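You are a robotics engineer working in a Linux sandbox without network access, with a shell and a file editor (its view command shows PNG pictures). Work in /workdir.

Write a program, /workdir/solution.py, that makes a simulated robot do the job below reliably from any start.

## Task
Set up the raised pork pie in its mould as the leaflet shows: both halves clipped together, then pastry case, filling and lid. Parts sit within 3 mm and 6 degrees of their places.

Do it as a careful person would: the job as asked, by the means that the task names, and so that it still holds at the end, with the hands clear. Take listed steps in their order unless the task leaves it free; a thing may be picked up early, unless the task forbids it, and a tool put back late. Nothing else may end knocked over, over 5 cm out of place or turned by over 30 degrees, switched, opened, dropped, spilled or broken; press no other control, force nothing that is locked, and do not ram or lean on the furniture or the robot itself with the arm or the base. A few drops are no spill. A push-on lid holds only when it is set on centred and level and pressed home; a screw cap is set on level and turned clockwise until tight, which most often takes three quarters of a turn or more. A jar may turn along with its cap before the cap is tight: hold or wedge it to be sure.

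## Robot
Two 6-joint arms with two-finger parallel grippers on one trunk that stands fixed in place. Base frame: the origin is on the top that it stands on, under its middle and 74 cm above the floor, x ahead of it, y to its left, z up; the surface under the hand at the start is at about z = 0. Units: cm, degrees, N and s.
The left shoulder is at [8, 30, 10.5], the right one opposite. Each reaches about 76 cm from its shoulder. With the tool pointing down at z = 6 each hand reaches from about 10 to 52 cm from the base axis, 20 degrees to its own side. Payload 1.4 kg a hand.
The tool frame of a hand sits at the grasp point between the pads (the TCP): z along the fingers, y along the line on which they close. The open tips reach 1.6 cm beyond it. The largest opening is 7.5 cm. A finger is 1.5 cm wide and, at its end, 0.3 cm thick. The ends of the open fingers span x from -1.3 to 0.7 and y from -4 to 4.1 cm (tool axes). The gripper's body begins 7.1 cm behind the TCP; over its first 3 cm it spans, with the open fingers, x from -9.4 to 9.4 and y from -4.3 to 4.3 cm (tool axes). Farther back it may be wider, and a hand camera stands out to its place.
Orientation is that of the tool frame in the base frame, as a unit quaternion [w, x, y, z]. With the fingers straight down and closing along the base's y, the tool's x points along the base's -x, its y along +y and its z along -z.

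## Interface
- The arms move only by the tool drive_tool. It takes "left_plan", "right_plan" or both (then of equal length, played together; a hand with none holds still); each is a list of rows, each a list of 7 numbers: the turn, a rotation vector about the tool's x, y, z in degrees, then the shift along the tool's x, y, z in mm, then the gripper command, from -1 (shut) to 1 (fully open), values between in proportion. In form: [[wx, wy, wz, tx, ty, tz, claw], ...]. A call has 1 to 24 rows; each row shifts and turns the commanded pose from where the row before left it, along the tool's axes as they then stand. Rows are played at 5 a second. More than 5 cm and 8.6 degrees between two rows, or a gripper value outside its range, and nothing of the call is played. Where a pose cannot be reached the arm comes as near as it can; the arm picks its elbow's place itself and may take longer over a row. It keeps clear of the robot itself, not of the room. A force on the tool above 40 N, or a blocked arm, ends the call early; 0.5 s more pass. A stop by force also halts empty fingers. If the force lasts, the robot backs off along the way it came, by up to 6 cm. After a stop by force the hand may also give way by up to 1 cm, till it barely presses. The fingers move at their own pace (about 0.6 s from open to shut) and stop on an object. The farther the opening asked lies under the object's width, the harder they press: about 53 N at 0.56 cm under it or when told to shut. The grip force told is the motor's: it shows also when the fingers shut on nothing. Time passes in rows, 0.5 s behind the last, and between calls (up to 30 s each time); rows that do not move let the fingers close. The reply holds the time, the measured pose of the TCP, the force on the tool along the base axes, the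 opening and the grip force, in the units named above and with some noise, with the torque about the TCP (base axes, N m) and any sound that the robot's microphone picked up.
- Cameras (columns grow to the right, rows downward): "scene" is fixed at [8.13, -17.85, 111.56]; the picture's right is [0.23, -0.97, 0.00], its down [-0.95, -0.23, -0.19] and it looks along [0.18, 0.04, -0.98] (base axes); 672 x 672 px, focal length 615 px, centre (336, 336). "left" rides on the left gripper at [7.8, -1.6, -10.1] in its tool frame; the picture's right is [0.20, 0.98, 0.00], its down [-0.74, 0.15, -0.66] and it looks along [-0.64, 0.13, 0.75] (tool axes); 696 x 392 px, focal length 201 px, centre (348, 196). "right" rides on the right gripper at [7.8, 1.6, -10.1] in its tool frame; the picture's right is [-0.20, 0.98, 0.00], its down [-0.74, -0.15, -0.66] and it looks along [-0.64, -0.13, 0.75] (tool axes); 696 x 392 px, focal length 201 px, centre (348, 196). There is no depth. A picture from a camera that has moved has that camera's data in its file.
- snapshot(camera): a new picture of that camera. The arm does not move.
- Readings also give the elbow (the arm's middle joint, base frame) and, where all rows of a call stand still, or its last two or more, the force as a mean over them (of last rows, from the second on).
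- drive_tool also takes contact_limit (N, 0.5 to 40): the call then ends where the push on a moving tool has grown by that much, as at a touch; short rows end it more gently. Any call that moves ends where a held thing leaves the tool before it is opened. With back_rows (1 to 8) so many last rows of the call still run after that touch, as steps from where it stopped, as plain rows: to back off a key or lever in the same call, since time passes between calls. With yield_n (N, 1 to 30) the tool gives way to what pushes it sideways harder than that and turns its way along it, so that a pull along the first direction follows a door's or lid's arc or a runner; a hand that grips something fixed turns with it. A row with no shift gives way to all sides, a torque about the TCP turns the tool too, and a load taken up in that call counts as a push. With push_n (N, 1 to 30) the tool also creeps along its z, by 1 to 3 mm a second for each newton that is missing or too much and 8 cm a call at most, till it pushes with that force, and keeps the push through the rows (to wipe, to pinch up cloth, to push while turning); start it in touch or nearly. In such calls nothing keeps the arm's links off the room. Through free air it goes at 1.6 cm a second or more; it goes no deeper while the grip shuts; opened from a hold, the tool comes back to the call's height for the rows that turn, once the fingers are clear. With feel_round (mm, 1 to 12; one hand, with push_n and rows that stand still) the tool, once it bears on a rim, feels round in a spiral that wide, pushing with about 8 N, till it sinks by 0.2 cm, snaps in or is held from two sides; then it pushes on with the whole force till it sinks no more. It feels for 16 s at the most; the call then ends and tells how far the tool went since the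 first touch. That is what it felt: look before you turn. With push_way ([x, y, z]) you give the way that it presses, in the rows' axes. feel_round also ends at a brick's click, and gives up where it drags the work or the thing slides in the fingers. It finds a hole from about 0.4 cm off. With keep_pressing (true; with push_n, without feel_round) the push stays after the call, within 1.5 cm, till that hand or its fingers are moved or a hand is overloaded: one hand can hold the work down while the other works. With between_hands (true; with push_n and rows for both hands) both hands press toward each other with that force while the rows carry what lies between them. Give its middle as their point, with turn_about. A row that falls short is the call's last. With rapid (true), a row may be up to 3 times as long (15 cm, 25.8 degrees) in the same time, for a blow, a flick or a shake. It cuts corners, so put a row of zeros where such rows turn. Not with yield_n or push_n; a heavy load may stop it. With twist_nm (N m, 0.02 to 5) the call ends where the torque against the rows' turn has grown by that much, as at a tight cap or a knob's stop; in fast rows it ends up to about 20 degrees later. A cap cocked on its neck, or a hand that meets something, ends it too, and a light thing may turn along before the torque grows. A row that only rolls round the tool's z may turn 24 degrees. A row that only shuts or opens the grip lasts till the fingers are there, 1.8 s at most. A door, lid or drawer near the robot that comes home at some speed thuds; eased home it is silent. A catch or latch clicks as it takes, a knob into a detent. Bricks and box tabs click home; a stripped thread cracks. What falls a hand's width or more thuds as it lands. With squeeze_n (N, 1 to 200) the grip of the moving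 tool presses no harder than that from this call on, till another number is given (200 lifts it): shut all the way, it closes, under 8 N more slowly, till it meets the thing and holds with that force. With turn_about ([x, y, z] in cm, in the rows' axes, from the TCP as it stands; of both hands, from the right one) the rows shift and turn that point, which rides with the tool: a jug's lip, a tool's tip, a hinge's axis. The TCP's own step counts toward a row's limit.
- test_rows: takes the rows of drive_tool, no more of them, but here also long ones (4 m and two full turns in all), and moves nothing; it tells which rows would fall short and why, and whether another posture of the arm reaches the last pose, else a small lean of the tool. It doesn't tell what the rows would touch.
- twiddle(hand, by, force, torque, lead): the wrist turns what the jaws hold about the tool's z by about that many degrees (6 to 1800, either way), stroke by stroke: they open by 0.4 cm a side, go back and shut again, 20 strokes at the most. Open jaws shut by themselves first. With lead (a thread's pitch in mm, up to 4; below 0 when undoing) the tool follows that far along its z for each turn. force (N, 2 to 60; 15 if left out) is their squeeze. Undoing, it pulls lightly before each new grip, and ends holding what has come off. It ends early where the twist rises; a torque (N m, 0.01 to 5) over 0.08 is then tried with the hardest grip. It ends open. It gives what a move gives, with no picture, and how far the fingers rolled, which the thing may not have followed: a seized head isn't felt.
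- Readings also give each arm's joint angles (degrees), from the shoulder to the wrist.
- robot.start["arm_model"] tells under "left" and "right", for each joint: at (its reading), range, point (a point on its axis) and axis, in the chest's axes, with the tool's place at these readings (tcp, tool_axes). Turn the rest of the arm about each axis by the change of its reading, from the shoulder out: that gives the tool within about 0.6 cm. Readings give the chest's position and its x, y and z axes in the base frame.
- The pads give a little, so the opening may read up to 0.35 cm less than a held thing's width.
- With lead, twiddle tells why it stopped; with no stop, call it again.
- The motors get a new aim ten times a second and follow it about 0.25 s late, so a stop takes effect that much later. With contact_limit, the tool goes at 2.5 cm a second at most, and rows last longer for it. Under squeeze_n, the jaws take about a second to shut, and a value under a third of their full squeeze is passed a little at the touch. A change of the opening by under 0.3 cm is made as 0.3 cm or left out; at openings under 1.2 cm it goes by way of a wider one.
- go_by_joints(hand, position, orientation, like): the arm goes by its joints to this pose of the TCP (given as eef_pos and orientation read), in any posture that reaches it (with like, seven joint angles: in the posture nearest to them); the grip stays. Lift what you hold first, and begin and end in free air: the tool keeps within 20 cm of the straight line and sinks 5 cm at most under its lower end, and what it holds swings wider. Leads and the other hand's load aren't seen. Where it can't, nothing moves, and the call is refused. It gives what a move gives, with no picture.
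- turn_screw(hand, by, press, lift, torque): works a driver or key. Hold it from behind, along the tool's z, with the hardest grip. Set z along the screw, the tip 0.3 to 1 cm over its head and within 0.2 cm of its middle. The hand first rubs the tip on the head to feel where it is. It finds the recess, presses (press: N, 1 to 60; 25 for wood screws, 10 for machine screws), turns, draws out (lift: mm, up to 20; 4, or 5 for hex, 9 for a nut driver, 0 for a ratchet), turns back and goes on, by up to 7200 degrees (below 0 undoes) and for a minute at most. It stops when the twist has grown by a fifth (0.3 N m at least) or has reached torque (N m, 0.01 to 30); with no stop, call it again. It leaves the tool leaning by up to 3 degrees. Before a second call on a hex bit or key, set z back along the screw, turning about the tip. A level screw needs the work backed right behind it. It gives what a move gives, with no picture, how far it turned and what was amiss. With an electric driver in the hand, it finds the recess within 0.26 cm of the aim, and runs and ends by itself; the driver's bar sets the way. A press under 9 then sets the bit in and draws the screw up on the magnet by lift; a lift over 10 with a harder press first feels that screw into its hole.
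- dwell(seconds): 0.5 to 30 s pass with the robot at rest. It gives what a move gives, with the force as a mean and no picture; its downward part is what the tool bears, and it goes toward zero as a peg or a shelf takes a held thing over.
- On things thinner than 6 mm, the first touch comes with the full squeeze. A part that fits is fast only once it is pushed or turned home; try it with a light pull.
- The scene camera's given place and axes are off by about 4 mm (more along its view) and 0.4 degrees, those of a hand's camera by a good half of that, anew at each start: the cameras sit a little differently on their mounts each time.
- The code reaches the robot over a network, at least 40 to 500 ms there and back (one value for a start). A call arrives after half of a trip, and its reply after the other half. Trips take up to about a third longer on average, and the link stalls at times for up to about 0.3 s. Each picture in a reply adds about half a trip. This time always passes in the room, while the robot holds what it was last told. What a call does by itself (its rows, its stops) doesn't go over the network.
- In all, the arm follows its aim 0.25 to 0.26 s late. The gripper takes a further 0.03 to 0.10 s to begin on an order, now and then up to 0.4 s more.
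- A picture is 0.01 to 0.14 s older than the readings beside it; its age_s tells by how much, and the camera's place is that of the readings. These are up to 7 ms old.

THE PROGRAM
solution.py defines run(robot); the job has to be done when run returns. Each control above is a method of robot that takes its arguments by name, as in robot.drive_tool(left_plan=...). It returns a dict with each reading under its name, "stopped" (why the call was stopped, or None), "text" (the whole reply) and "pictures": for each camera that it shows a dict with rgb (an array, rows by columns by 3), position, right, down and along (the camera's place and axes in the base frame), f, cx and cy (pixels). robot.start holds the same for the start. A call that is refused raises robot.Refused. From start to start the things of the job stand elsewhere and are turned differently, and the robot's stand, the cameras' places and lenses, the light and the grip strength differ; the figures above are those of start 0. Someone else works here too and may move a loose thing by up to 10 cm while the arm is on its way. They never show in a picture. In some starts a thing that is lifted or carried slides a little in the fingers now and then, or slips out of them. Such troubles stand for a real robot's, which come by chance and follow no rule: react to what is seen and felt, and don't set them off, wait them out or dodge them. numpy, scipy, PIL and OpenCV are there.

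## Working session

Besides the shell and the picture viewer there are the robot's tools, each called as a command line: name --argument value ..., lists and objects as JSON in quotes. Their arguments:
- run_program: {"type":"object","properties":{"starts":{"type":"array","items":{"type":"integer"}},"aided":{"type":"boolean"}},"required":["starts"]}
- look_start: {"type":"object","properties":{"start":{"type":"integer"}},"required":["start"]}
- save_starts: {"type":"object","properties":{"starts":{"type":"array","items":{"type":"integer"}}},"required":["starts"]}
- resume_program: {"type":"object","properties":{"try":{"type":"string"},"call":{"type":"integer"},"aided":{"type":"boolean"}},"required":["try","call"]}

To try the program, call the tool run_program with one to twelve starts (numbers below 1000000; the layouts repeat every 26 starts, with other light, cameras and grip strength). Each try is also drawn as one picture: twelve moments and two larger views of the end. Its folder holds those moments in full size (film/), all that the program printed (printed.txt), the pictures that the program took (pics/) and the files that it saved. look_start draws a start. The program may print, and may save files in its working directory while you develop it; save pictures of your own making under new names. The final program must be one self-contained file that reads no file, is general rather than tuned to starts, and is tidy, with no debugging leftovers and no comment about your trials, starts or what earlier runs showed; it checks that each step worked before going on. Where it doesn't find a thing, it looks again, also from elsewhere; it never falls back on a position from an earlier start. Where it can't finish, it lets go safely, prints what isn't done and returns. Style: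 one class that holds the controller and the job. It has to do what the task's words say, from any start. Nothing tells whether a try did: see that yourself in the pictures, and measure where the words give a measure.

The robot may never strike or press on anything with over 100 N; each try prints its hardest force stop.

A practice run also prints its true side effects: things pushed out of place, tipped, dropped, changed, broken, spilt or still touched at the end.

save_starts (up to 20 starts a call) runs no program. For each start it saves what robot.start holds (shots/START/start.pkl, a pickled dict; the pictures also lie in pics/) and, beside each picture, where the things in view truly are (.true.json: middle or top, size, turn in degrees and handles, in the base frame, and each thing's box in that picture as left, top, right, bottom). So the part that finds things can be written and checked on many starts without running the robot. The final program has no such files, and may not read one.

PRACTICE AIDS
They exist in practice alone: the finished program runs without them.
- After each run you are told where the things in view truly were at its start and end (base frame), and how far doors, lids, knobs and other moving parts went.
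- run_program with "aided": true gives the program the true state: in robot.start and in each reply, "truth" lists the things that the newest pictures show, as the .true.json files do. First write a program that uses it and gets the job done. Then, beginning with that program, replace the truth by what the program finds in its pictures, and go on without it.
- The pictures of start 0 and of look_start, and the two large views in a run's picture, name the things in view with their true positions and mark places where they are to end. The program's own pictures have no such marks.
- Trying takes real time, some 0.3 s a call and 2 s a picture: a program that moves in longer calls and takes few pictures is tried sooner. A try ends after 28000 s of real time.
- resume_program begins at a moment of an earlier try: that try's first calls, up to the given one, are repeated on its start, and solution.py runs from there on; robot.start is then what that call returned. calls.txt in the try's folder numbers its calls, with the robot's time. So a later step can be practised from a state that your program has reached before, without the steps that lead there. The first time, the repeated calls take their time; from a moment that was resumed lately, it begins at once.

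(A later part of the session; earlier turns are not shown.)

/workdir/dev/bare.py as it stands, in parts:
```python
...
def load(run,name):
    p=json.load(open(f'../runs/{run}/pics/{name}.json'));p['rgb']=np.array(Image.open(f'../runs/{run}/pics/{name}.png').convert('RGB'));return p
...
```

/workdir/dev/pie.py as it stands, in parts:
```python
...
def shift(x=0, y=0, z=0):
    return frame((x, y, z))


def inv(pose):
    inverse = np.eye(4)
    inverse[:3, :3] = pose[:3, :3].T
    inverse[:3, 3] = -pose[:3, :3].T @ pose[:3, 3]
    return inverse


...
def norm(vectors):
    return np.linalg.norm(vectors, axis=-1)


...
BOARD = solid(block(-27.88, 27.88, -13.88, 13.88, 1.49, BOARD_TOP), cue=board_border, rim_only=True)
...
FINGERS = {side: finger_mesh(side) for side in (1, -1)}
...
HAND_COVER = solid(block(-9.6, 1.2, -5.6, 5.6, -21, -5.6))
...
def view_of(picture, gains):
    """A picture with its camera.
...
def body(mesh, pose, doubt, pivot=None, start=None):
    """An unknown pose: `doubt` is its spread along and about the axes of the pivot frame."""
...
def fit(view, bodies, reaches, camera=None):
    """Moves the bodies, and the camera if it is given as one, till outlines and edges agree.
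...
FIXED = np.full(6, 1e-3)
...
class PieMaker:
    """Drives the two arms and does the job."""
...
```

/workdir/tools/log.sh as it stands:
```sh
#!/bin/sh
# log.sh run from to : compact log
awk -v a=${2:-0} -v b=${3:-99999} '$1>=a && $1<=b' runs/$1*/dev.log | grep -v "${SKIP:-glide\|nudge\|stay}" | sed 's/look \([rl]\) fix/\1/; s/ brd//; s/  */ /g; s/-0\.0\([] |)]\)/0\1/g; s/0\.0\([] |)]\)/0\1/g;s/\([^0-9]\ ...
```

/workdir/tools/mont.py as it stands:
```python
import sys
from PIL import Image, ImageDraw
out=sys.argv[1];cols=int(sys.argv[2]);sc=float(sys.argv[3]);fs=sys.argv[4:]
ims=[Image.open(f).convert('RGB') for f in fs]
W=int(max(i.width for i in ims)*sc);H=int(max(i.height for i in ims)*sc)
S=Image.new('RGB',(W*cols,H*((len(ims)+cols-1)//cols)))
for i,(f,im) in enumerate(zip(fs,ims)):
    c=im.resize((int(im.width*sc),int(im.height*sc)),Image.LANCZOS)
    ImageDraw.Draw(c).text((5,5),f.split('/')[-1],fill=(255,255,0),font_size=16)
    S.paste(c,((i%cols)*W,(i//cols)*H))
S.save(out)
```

```bash
cd /workdir; SKIP="stay\|glide" W=215 tools/log.sh 040_start111 8 40;  echo ...; SKIP="stay\|glide\|nudge" W=215 tools/log.sh 040_start111 41 190 | cut -c1-170
```

```text
 11 l .29 .86
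 11 inspect half .53 [-14.37 9.68 1.50|0 0 -34.4] e(-.1 0 0 1 0/0)
 11 take half left 2.5 [.68 3.20 4.58|15.7 0 179.3] [-27. 29. 82. 68. -10. -83.]
 13 l .16 .85 half .58/.9[-14.42 9.78 -34.9] e(0 .1 0 0 0/0)
 15 l .10 .84 half .58/.8[-14.36 9.79 -35.0] e(0 0 0 0 0/0)
 16 l .01 .84 half .58/.8[-14.35 9.79 -35.0] e(0 0 0 0 0/0)
 17 fingers 0 -> .31 57.8 N
 19 l .08 .87 held .27 at [-14.63 9.68 3.57|1.7 3.7 -35.4] e(.3 -.3 .8 4 4/2) Fz-2.4 SLID[-.06 .00 -.86|0 -4.0 0]
 22 l .98 .88 held .30 at [-1.25 -1.24 6.32|-2.9 -1.3 -179.4] e(-.5 0 .9 5 2/6) Fz-1.0 base .73/.8[.32 .13 -.1] base .73/.8[.32 .13 -.1]
 24 l .07 .87 held .30 at [.28 -.89 7.03|-2.1 -2.6 179.2] e(-.4 .1 1.0 3 2/4) Fz-.9 base .71/.8[.27 .12 0] base .71/.8[.27 .12 0]
 26 l .10 .87 held .31 at [-.03 -1.27 6.96|-.1 .6 179.9] e(-.4 0 1.0 4 0/5) Fz-1.7 base .73/.8[.21 .16 .1] base .73/.8[.21 .16 .1]
 28 l .02 .90 held .31 at [.16 -.57 1.65|1.6 -1.6 -179.9] e(-.5 .1 1.0 3 1/4) Fz4.3 base .75/.9[.23 .15 0] base .75/.9[.23 .15 0]
 30 l .03 .90 held .31 at [.07 -.64 1.57|.4 -3.2 -178.8] e(-.5 .1 .9 4 2/4) Fz4.4 base .73/.9[.23 .15 0] base .73/.9[.23 .15 0]
 32 l .06 .91 held .29 at [.16 -.53 1.46|1.8 -1.6 -179.7] e(-.4 .1 .9 4 1/3) Fz5.4 base .75/.9[.27 .10 -.1] base .75/.9[.27 .10 -.1]
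 34 l .02 .91 held .31 at [.17 -.52 1.47|2.0 -1.3 -179.7] e(-.4 .1 .9 4 1/3) Fz3.0 base .75/.9[.26 .10 0] base .75/.9[.26 .10 0]
 36 l .02 .91 held .30 at [.24 -.48 1.51|-2.6 .9 179.6] e(-.5 .1 .9 4 2/3) Fz3.7 base .75/.9[.25 .11 0] base .75/.9[.25 .11 0]
 38 l .03 .91 held .32 at [.33 -.52 1.50|1.4 -2.7 -179.7] e(-.5 .1 .9 4 2/3) Fz5.1 base .74/.9[.26 .10 0] base .74/.9[.26 .10 0]
 38 SETBACK the hand cannot be lined up
...
 41 l .17 .85 held .29 at [-18.03 10.44 2.04|.3 -.5 169.5] e(-.4 -.4 .9 3 0/5) Fz-.7
 43 l .02 .86 held .30 at [-17.88 10.44 1.31|-.4 0 169.8] e(-.4 -.5 .7 4 0/5) Fz1.9
 45 fingers 1.51 -> 1.52 .2 N
 50 stock
 50 take half left 2.3 [.48 3.20 4.60|31.3 0 177.3] [-20. 12. 105. 60. 20. 79.]
 54 l .21 .75
 54 inspect half .57 [-17.67 11.12 1.50|0 0 165.5] e(0 -.5 0 0 0/0)
 54 take half left 2.4 [.48 3.20 4.60|31.3 0 177.3] [-19. 14. 102. 62. 20. 85.]
 56 l .06 .88 half .53/.9[-17.75 11.14 165.6] e(0 -.4 0 1 0/0)
 58 l .08 .88 half .50/.9[-17.71 11.11 165.1] e(0 -.5 0 0 0/0)
 59 l .03 .88 half .49/.9[-17.69 11.08 164.8] e(0 -.5 0 -0 0/0)
 60 fingers 0 -> .28 58.0 N
 62 l .07 .88 held .30 at [-18.05 10.85 1.11|-1.6 .2 166.8] e(-.1 -.3 .5 -0 1/5) Fz-1.1 SLID[.60 -.00 1.64|0 0 0]
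 65 l .25 .89 held .35 at [.12 -1.10 6.67|-2.3 .1 179.4] e(-.2 .2 .6 -1 1/6) Fz-1.3 base .74/.6[.11 .08 .2] base .74/.6[.11 .08 .2]
 67 l .06 .89 held .36 at [-.13 -.99 .89|-.3 -6.2 -179.8] e(-.4 .3 .5 0 4/7) Fz1.5 base .77/.9[.10 .06 0] base .77/.9[.10 .06 0]
 71 l .07 .88 held .34 at [-.11 -.66 .90|-1.5 -4.8 -178.7] e(-.4 .3 .5 0 3/6) Fz.6 base .77/.8[.10 .06 0] base .77/.8[.10 .06 0]
 75 l .03 .88 held .38 at [.18 -1.10 .78|-.1 10 177.1] e(-.4 .3 .5 -3 6/7) Fz3.5 base .77/.8[.10 .07 .1] base .77/.8[.10 .07 .1]
 77 l .07 .89 held .36 at [-.09 -.44 .74|.7 1.5 179.1] e(-.5 .3 .4 -2 1/2) Fz2.3 base .78/.9[.13 .06 0] base .78/.9[.13 .06 0]
 80 l .02 .88 held .39 at [.04 -.37 .56|-.9 -.8 180] e(-.4 .2 .2 -2 1/1) Fz.5 SLID[.08 -.00 .24|0 0 0] base .77/.9[.11 .07 .1] base .77/.9[.11 .07 .1]
 84 l .06 .89 held .39 at [-.07 -.90 .56|-.7 2.3 179.5] e(-.5 .2 .2 -2 2/3) Fz-.5 base .77/.9[.12 .08 0] base .77/.9[.12 .08 0]
 88 l .04 .88 held .38 at [.03 -.25 .82|-1.7 0 179.3] e(-.4 .2 .2 -3 1/2) Fz-.3 base .78/.8[.11 .08 0] base .78/.8[.11 .08 0]
 90 l .09 .88 held .36 at [-.09 -.22 .77|-.3 1.9 179.8] e(-.5 .2 .2 -2 1/3) Fz-1.3 base .78/.9[.06 .10 0] base .78/.9[.06 .10 0]
 92 l .04 .88 held .33 at [-.23 -.21 .77|1.8 2.1 179.7] e(-.5 .3 .2 -2 2/3) Fz-.6 base .77/.9[.10 .09 0] base .77/.9[.10 .09 0]
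 94 fingers 1.4 -> 1.41 .1 N
 96 l .04 .87 base .78/.7[.12 .10 .1] e(.1 -.1 -.1 0 0/0)
 96 inspect half .70 [.10 -.04 1.76|.2 -.3 -179.2] e(-.2 .1 0 -0 0/0)
 96 SEATED half True s.60 .14 .7 [-.01 -.14 .30|0 0 -179.3] TRUE hal(.1 .05 0 1/0)
 99 stock
 99 take half left 5.8 [-2.48 2.78 4.50|0 0 14.2] [-23. -9. 128. 61. -. 104.]
103 l .74 .71
103 inspect half .52 [-26.42 -3.58 1.50|0 0 -51.1] e(.1 -.5 0 1 0/0)
103 take half left 5.6 [-2.23 2.84 4.58|1.2 -9.9 14.2] [-17. -7. 125. 66. 9. 110.]
105 l .27 .61 half .49/.9[-26.78 -3.74 -52.2] e(-.1 -.1 0 -0 0/0)
107 l .10 .56 half .47/.8[-26.86 -3.59 -52.3] e(0 0 0 -0 0/0)
108 l .02 .58 half .49/.8[-26.74 -3.58 -51.7] e(0 -.2 0 0 0/0)
109 fingers 0 -> .36 58.2 N
111 l .07 .63 held .32 at [-26.96 -3.76 3.43|-2.0 -.4 -52.4] e(-.4 .3 .3 -4 2/2) Fz-.5 SLID[-.05 .00 -.30|0 0 0]
112 SETBACK the mould half has slipped out
113 fingers 1.2 -> 1.2 0 N
118 stock
118 take half left 2.7 [-.68 3.20 4.58|0 -10 0] [-26. . 118. 64. 10. 104.]
122 l .26 .77
122 inspect half .57 [-22.65 -1.19 1.50|0 0 -39.3] e(0 -.2 0 -0 0/0)
122 take half left 2.7 [-.68 3.20 4.58|0 -10 0] [-26. . 118. 64. 10. 104.]
124 l .04 .73 half .47/.9[-22.63 -1.19 -39.3] e(0 -.2 0 -0 0/0)
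126 l .11 .69 half .51/.8[-22.60 -1.13 -39.2] e(0 -.2 0 -0 0/0)
128 l .05 .68 half .50/.8[-22.57 -1.13 -38.9] e(.1 -.3 0 0 0/0)
129 fingers 0 -> .32 58.3 N
131 l .12 .73 held .35 at [-22.97 -1.33 2.91|-.8 .9 -39.8] e(-.3 .4 0 -5 1/1) Fz-1.6
134 l .30 .89 held .36 at [-.46 .84 6.50|.7 2.6 .3] e(-.4 .2 0 -5 3/0) Fz-.6 base .76/.4[.13 .04 .4] base .76/.4[.13 .04 .4] half .49/1.0[-.01 -.13 -179.0]
136 l .03 .88 held .37 at [-.09 1.03 6.43|-.2 -.1 .5] e(-.4 .2 0 -4 0/2) Fz-1.3 base .74/.4[.11 .05 .3] base .74/.4[.11 .05 .3] half .48/1.0[-.01 -.15 -178.6]
138 l .18 .89 held .34 at [.29 .63 1.04|-.2 -3.1 1.4] e(-.5 .2 0 -5 3/2) Fz.7 base .64/.5[.08 -.01 0] base .64/.5[.08 -.01 0] half .45/1.0[.05 -.15 -178.3]
140 l .05 .89 held .37 at [.27 .66 1.22|2.8 -.4 .7] e(-.5 .2 .1 -5 3/3) Fz-1.3 base .67/.4[.03 .02 .2] base .67/.4[.03 .02 .2] half .49/1.0[.10 -.17 -178.1]
142 l .09 .88 held .34 at [.25 .57 1.12|2.1 -.3 .9] e(-.5 .2 .1 -5 2/3) Fz-1.2 base .66/.5[-.03 .07 .3] base .66/.5[-.03 .07 .3] half .51/1.0[.11 -.17 -178.1]
146 l .04 .88 held .37 at [.15 .60 1.13|1.9 -.8 .7] e(-.5 .2 .4 -5 2/3) Fz-.6 SLID[-.05 .00 -.30|0 0 0] base .67/.5[-.03 .05 .2] base .67/.5[-.03 .05 .2] half .48/1.0[.12
148 l .03 .89 held .35 at [-.02 .63 .86|1.4 -.2 1.6] e(-.5 .2 .3 -5 1/3) Fz.4 base .69/.5[-.03 .05 .2] base .69/.5[-.03 .05 .2] half .49/1.0[.13 -.17 -178.0]
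152 l .05 .90 held .37 at [.10 .00 .86|.4 -.4 3.1] e(-.5 .1 .4 -3 1/1) Fz-1.4 base .76/.5[-.01 .03 .2] base .76/.5[-.01 .03 .2] half .48/.8[.13 -.17 -177.3]
154 l .04 .89 held .38 at [.01 -.27 .93|-1.4 -.1 1.5] e(-.5 .1 .4 -3 1/1) Fz-.8 base .75/.5[-.00 .06 .1] base .75/.5[-.00 .06 .1] half .52/.7[.10 -.20 -177.4]
156 fingers 1.52 -> 1.52 .1 N
158 l .08 .85 base .77/.6[.02 .06 .2] e(.1 0 -.2 0 0/0)
158 inspect half .56 [.14 .31 1.75|-.2 -.1 .5] e(0 -.2 0 -5 0/0)
158 unmoved half s.56 [.09 -.16 .30|-.2 .3 -177.0]
158 SEATED half False s.46 .27 .3 [.12 .25 .30|0 0 .3] TRUE hal(-.1 .25 0 5/0) hal(.1 -.05 0 3/0)
162 stock
162 take half right 3.0 [2.23 2.84 4.58|14.5 -1.8 165.2] TRUE-UP [ 46. 23. 90. 59. -5. -30.]
165 r .32 .85 base .77/.7[.04 .03 .2] e(0 0 -.2 0 0/0)
165 inspect half .53 [.10 .17 1.75|0 0 2.8] e(-.1 -.1 0 -2 0/0)
165 SEATED half True s.43 .13 2.5 [.06 .14 .30|.2 .1 2.5] TRUE hal(-.1 .25 0 5/0) hal(.1 -.05 0 3/0)
168 stock
168 take clip right 2.5 [.48 -.00 5.40|31.3 0 177.3] [ 71. 28. 82. 51. -6. -17.]
172 r .62 .84
172 facing x [-.1 -1. -. ] z [-. -. 1.] s.51
172 inspect clip .54 [-12.96 -9.38 1.50|0 0 -4.8] e(.1 0 0 -5 0/0)
172 take clip right 2.5 [.48 -.00 5.40|31.3 0 177.3] [ 71. 28. 83. 50. -5. -13.]
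174 r .04 .81 clip .46/1.0[-13.00 -9.40 -2.7] e(.1 0 0 -3 0/0)
176 r .07 .84 clip .49/1.0[-13.08 -9.41 -1.5] e(.1 .1 0 -2 0/0)
178 r .02 .84 clip .48/1.0[-13.07 -9.41 -1.0] e(.1 .1 0 -1 0/0)
179 fingers 0 -> 1.16 58.4 N
181 r .10 .82 held .49 at [-13.16 -9.39 2.46|.9 0 -1.5] e(.1 .1 -.1 -0 1/0) Fz-1.0
183 SETBACK the mould clip has slipped out
184 fingers 1.2 -> 1.2 .1 N
189 stock clip off [ . 1. -.] -173 (0, 0)
189 take clip left 2.4 [.61 -.00 5.38|15.7 0 179.3] [-71. 22. 90. 58. 2. 11.]
```

```bash
cd /workdir/dev; export OMP_NUM_THREADS=1; cat > t_mnt.py <<'EOF'
"""mount estimates and finger supports per run; support of held halves"""
import sys,pickle,glob,re
from dbg import *
import pie
class Fake:
    def __init__(s,st):s.start=st
for run in sys.argv[1:]:
  for d in sorted(glob.glob(f'/workdir/runs/{run}*')):
    try:st,calls=pickle.load(open(d+'/calls.pkl','rb'));states=pickle.load(open(d+'/states.pkl','rb'))
    except Exception:continue
    m=PieMaker(Fake(st));out=[];log=open(d+'/dev.log').read()
    for h in m.hands:
        ss=[s for s in states if s['side']==h.side]
        if not ss:continue
        ms=np.array([(inv(h.given_mount)@inv(s['tool'])@s['cam'])[:3,3] for s in ss])
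        sup=[float(x) for x in re.findall(r'look %s fix \S+ brd \S+ held (\S+) at'%h.side[0],log)][:8]
        out.append(f'{h.side[0]} {ms[0]} {ms[-1]} held {np.median(sup) if sup else 0:.2f}')
    print(d[14:],*out)
EOF
python3 t_mnt.py 031 032 040; cd ..; R=runs/040_start111/ov; python3 tools/mont.py /tmp/m.png 2 0.7 $R/016.jpg $R/019.jpg $R/131.jpg $R/136.jpg
```

```text
031_start113 r [ 0.  0. -0.] [ 0.11 -0.16 -0.1 ] held 0.45 l [-0.09 -0.19  0.01] [-0.09 -0.18  0.01] held 0.45
031_start119 r [ 0.23 -0.1   0.39] [ 0.23 -0.09  0.37] held 0.53 l [0.05 0.03 0.23] [0.05 0.03 0.23] held 0.59
031_start121 r [-0.11 -0.1   0.07] [-0.12 -0.09  0.06] held 0.56 l [ 0.03 -0.05  0.13] [ 0.03 -0.04  0.13] held 0.46
031_start122 r [ 0.37  0.12 -0.07] [ 0.37  0.12 -0.06] held 0.49 l [ 0.02 -0.03  0.49] [ 0.02 -0.03  0.49] held 0.58
031_start123 r [-0.06  0.03  0.26] [-0.06  0.03  0.26] held 0.63 l [-0.23  0.03  0.25] [-0.23  0.03  0.26] held 0.45
031_start124 r [-0.13 -0.13  0.14] [-0.13 -0.14  0.14] held 0.68
032_start104 r [ 0.16 -0.09  0.06] [ 0.15 -0.1   0.08] held 0.52
032_start105 r [ 0.19  0.   -0.03] [ 0.19  0.01 -0.04] held 0.54 l [-0.02 -0.01  0.36] [-0.02 -0.02  0.37] held 0.51
032_start106 r [-0.09 -0.03  0.23] [-0.09 -0.02  0.23] held 0.55 l [ 0.16 -0.    0.19] [ 0.16 -0.01  0.19] held 0.00
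032_start126 r [ 0.09 -0.14  0.09] [ 0.08 -0.14  0.08] held 0.52
032_start127 r [-0.2   0.01  0.01] [-0.2   0.01  0.01] held 0.62 l [-0.05 -0.14  0.27] [-0.05 -0.1   0.21] held 0.41
032_start129 r [ 0.33 -0.08  0.16] [ 0.33 -0.08  0.17] held 0.45 l [ 0.13 -0.06 -0.15] [ 0.13 -0.06 -0.15] held 0.00
040_start106 r [-0.09 -0.03  0.24] [-0.09 -0.03  0.23] held 0.46 l [0.17 0.01 0.17] [ 0.17 -0.01  0.18] held 0.00
040_start108 r [-0.19  0.02 -0.32] [-0.19  0.02 -0.32] held 0.56
040_start111 r [-0.09 -0.15 -0.2 ] [-0.09 -0.15 -0.22] held 0.49 l [0. 0. 0.] [-0. -0. -0.] held 0.30
040_start115 r [0.03 0.06 0.22] [0.03 0.06 0.22] held 0.53 l [-0.11  0.13  0.46] [-0.11  0.13  0.46] held 0.49
040_start125 r [ 0.03 -0.04  0.44] [ 0.03 -0.08  0.52] held 0.46 l [ 0.21 -0.17 -0.05] [ 0.21 -0.16 -0.05] held 0.48
040_start129 r [ 0.33 -0.09  0.18] [ 0.33 -0.08  0.17] held 0.46
```

View /tmp/m.png

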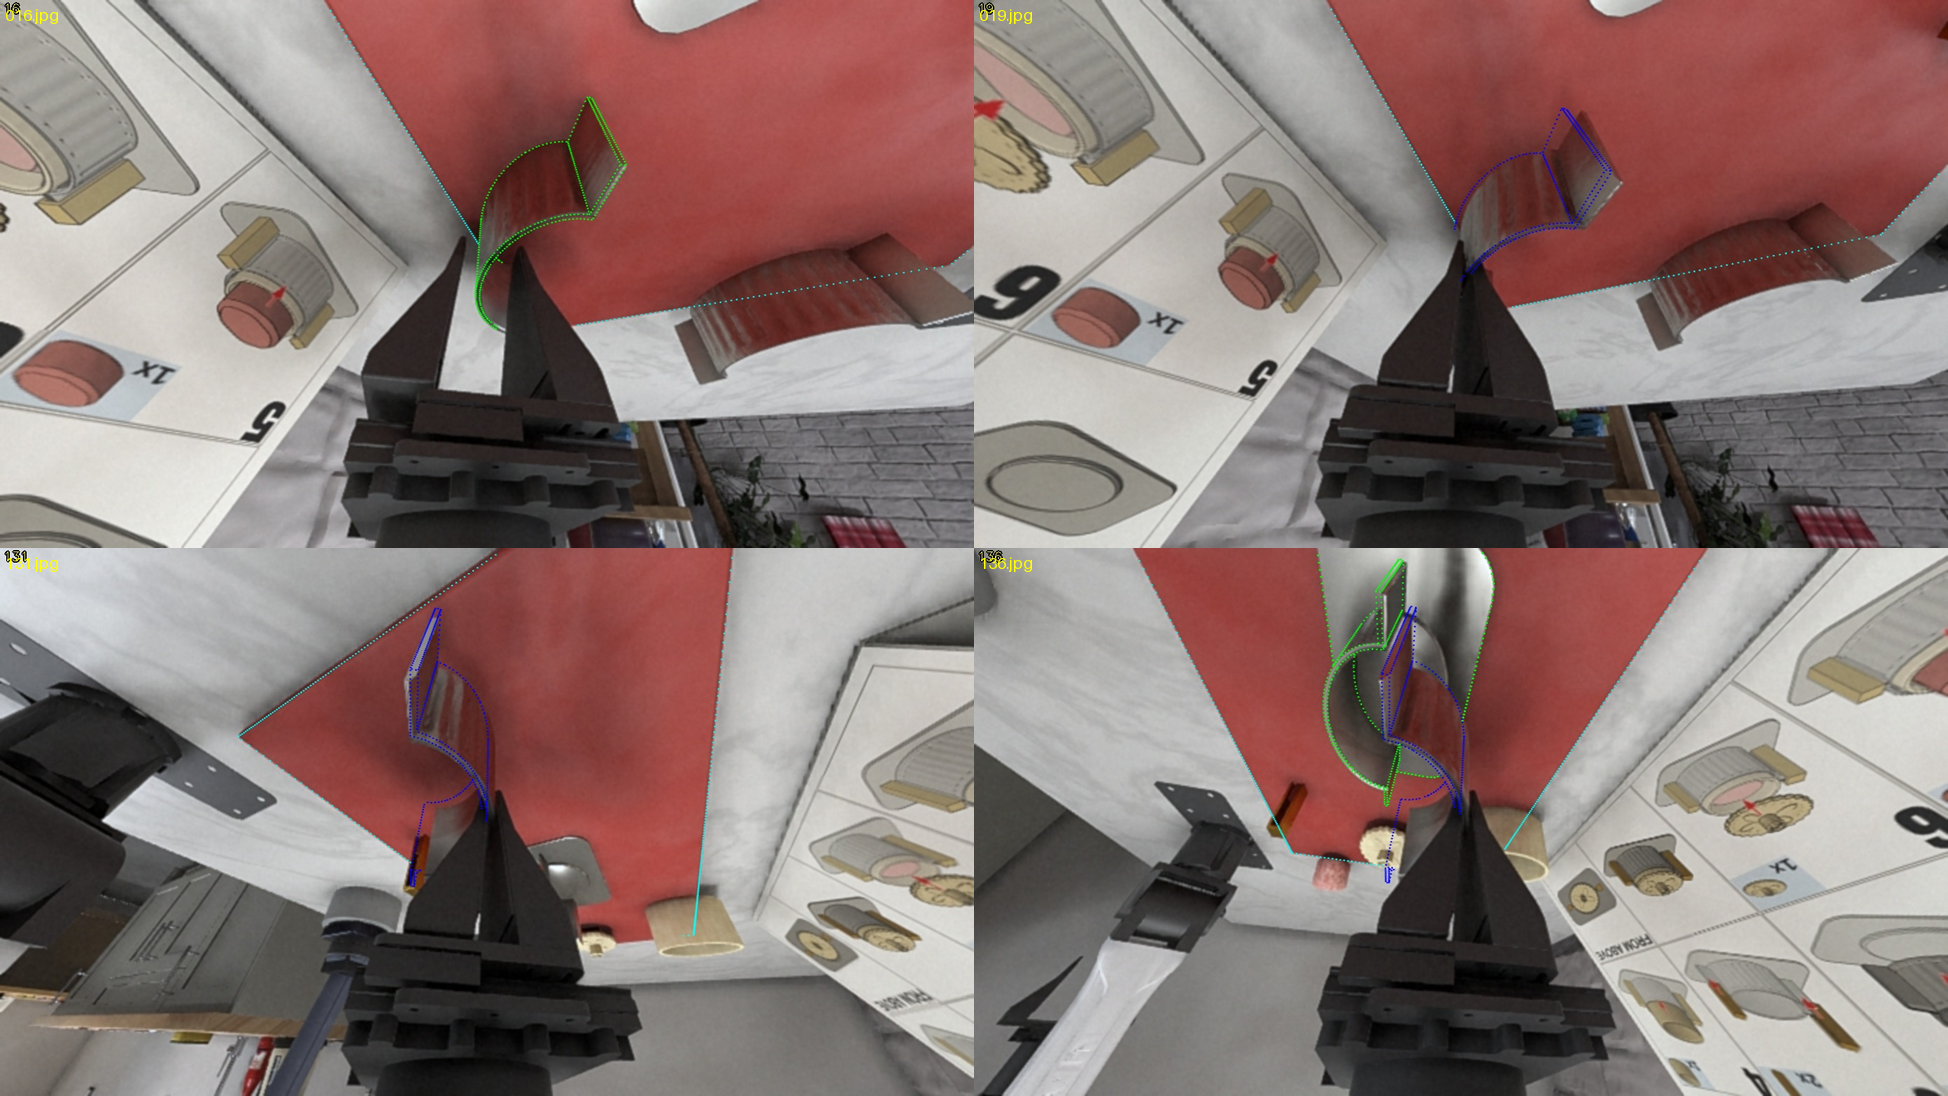

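```bash
cd /workdir/dev; export OMP_NUM_THREADS=1; cat > t_cal.py <<'EOF'
"""mount calibration on start pictures"""
import sys,pickle,glob,re
from dbg import *
class Fake:
    def __init__(s,st):s.start=st
def cal(m,h,pic,starts,width):
    v=view_of(pic,m.gains[h.side]);v.blockers=[(HAND_COVER,shift(z=1.9))];res=[]
    for x,y,z in starts:
        v.pose=h.given_mount@shift(x,y,z)
        f=[body(FINGERS[s],shift(y=s*width/2),FIXED) for s in(1,-1)]
        fit(v,f,(4,3,2,1.5,1,1),body(BOARD,h.given_mount,(.2,.15,.4,.1,.1,.1),h.given_mount,start=v.pose))
        res.append((min(x.support for x in f),(inv(h.given_mount)@v.pose)[:3,3]))
    return res
sts=[(d.split('/')[-1],pickle.load(open(d+'/start.pkl','rb'))) for d in glob.glob('../shots/*')]+[(d[8:],pickle.load(open(d+'/calls.pkl','rb'))[0]) for d in glob.glob('../runs/040*')+glob.glob('../runs/031_start113')]
allm=[];sup=[]
for n,st in sts:
    m=PieMaker(Fake(st))
    for h in m.hands:
        r=cal(m,h,st['pictures'][h.side],[(0,0,0),(.35,0,0),(-.35,0,0),(0,.3,0),(0,-.3,0),(0,0,.6),(0,0,-.6)],h.width);b=max(r,key=lambda e:e[0]);allm.append(b[1]);sup.append(b[0])
        if b[0]<.55 or norm(b[1]-r[0][1])>.06:print(n,h.side,'%.2f'%r[0][0],r[0][1],'-> %.2f'%b[0],b[1],[round(x[0],2) for x in np.array(r,object)])
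print(np.mean(allm,0),np.std(allm,0),np.abs(allm).max(0),np.percentile(sup,[0,5,50,95]))
EOF
python3 t_cal.py | sed 's/np.float64//g'
```

```text
32 left 0.53 [-0.11 -0.16 -0.08] -> 0.53 [-0.11 -0.16 -0.08] [(0.53), (0.53), (0.53), (0.53), (0.52), (0.53), (0.53)]
16 left 0.42 [-0.1   0.03  0.1 ] -> 0.42 [-0.1   0.03  0.09] [(0.42), (0.42), (0.42), (0.42), (0.42), (0.42), (0.42)]
[-0.01 -0.    0.06] [0.15 0.13 0.25] [0.42 0.34 0.72] [0.42 0.62 0.79 0.85]
```

```bash
cd /workdir; wc -l src/*; cat build.sh; cp -r src /tmp/src_ctx12a
```

```text
   214 src/a_geometry.py
   315 src/b_shapes.py
   274 src/c_vision.py
   498 src/d_see.py
   256 src/e_move.py
   215 src/f_plan.py
   415 src/g_job.py
  2187 total
#!/bin/sh
cd /workdir/src && cat [a-z]_*.py > ../dev/pie.py
```

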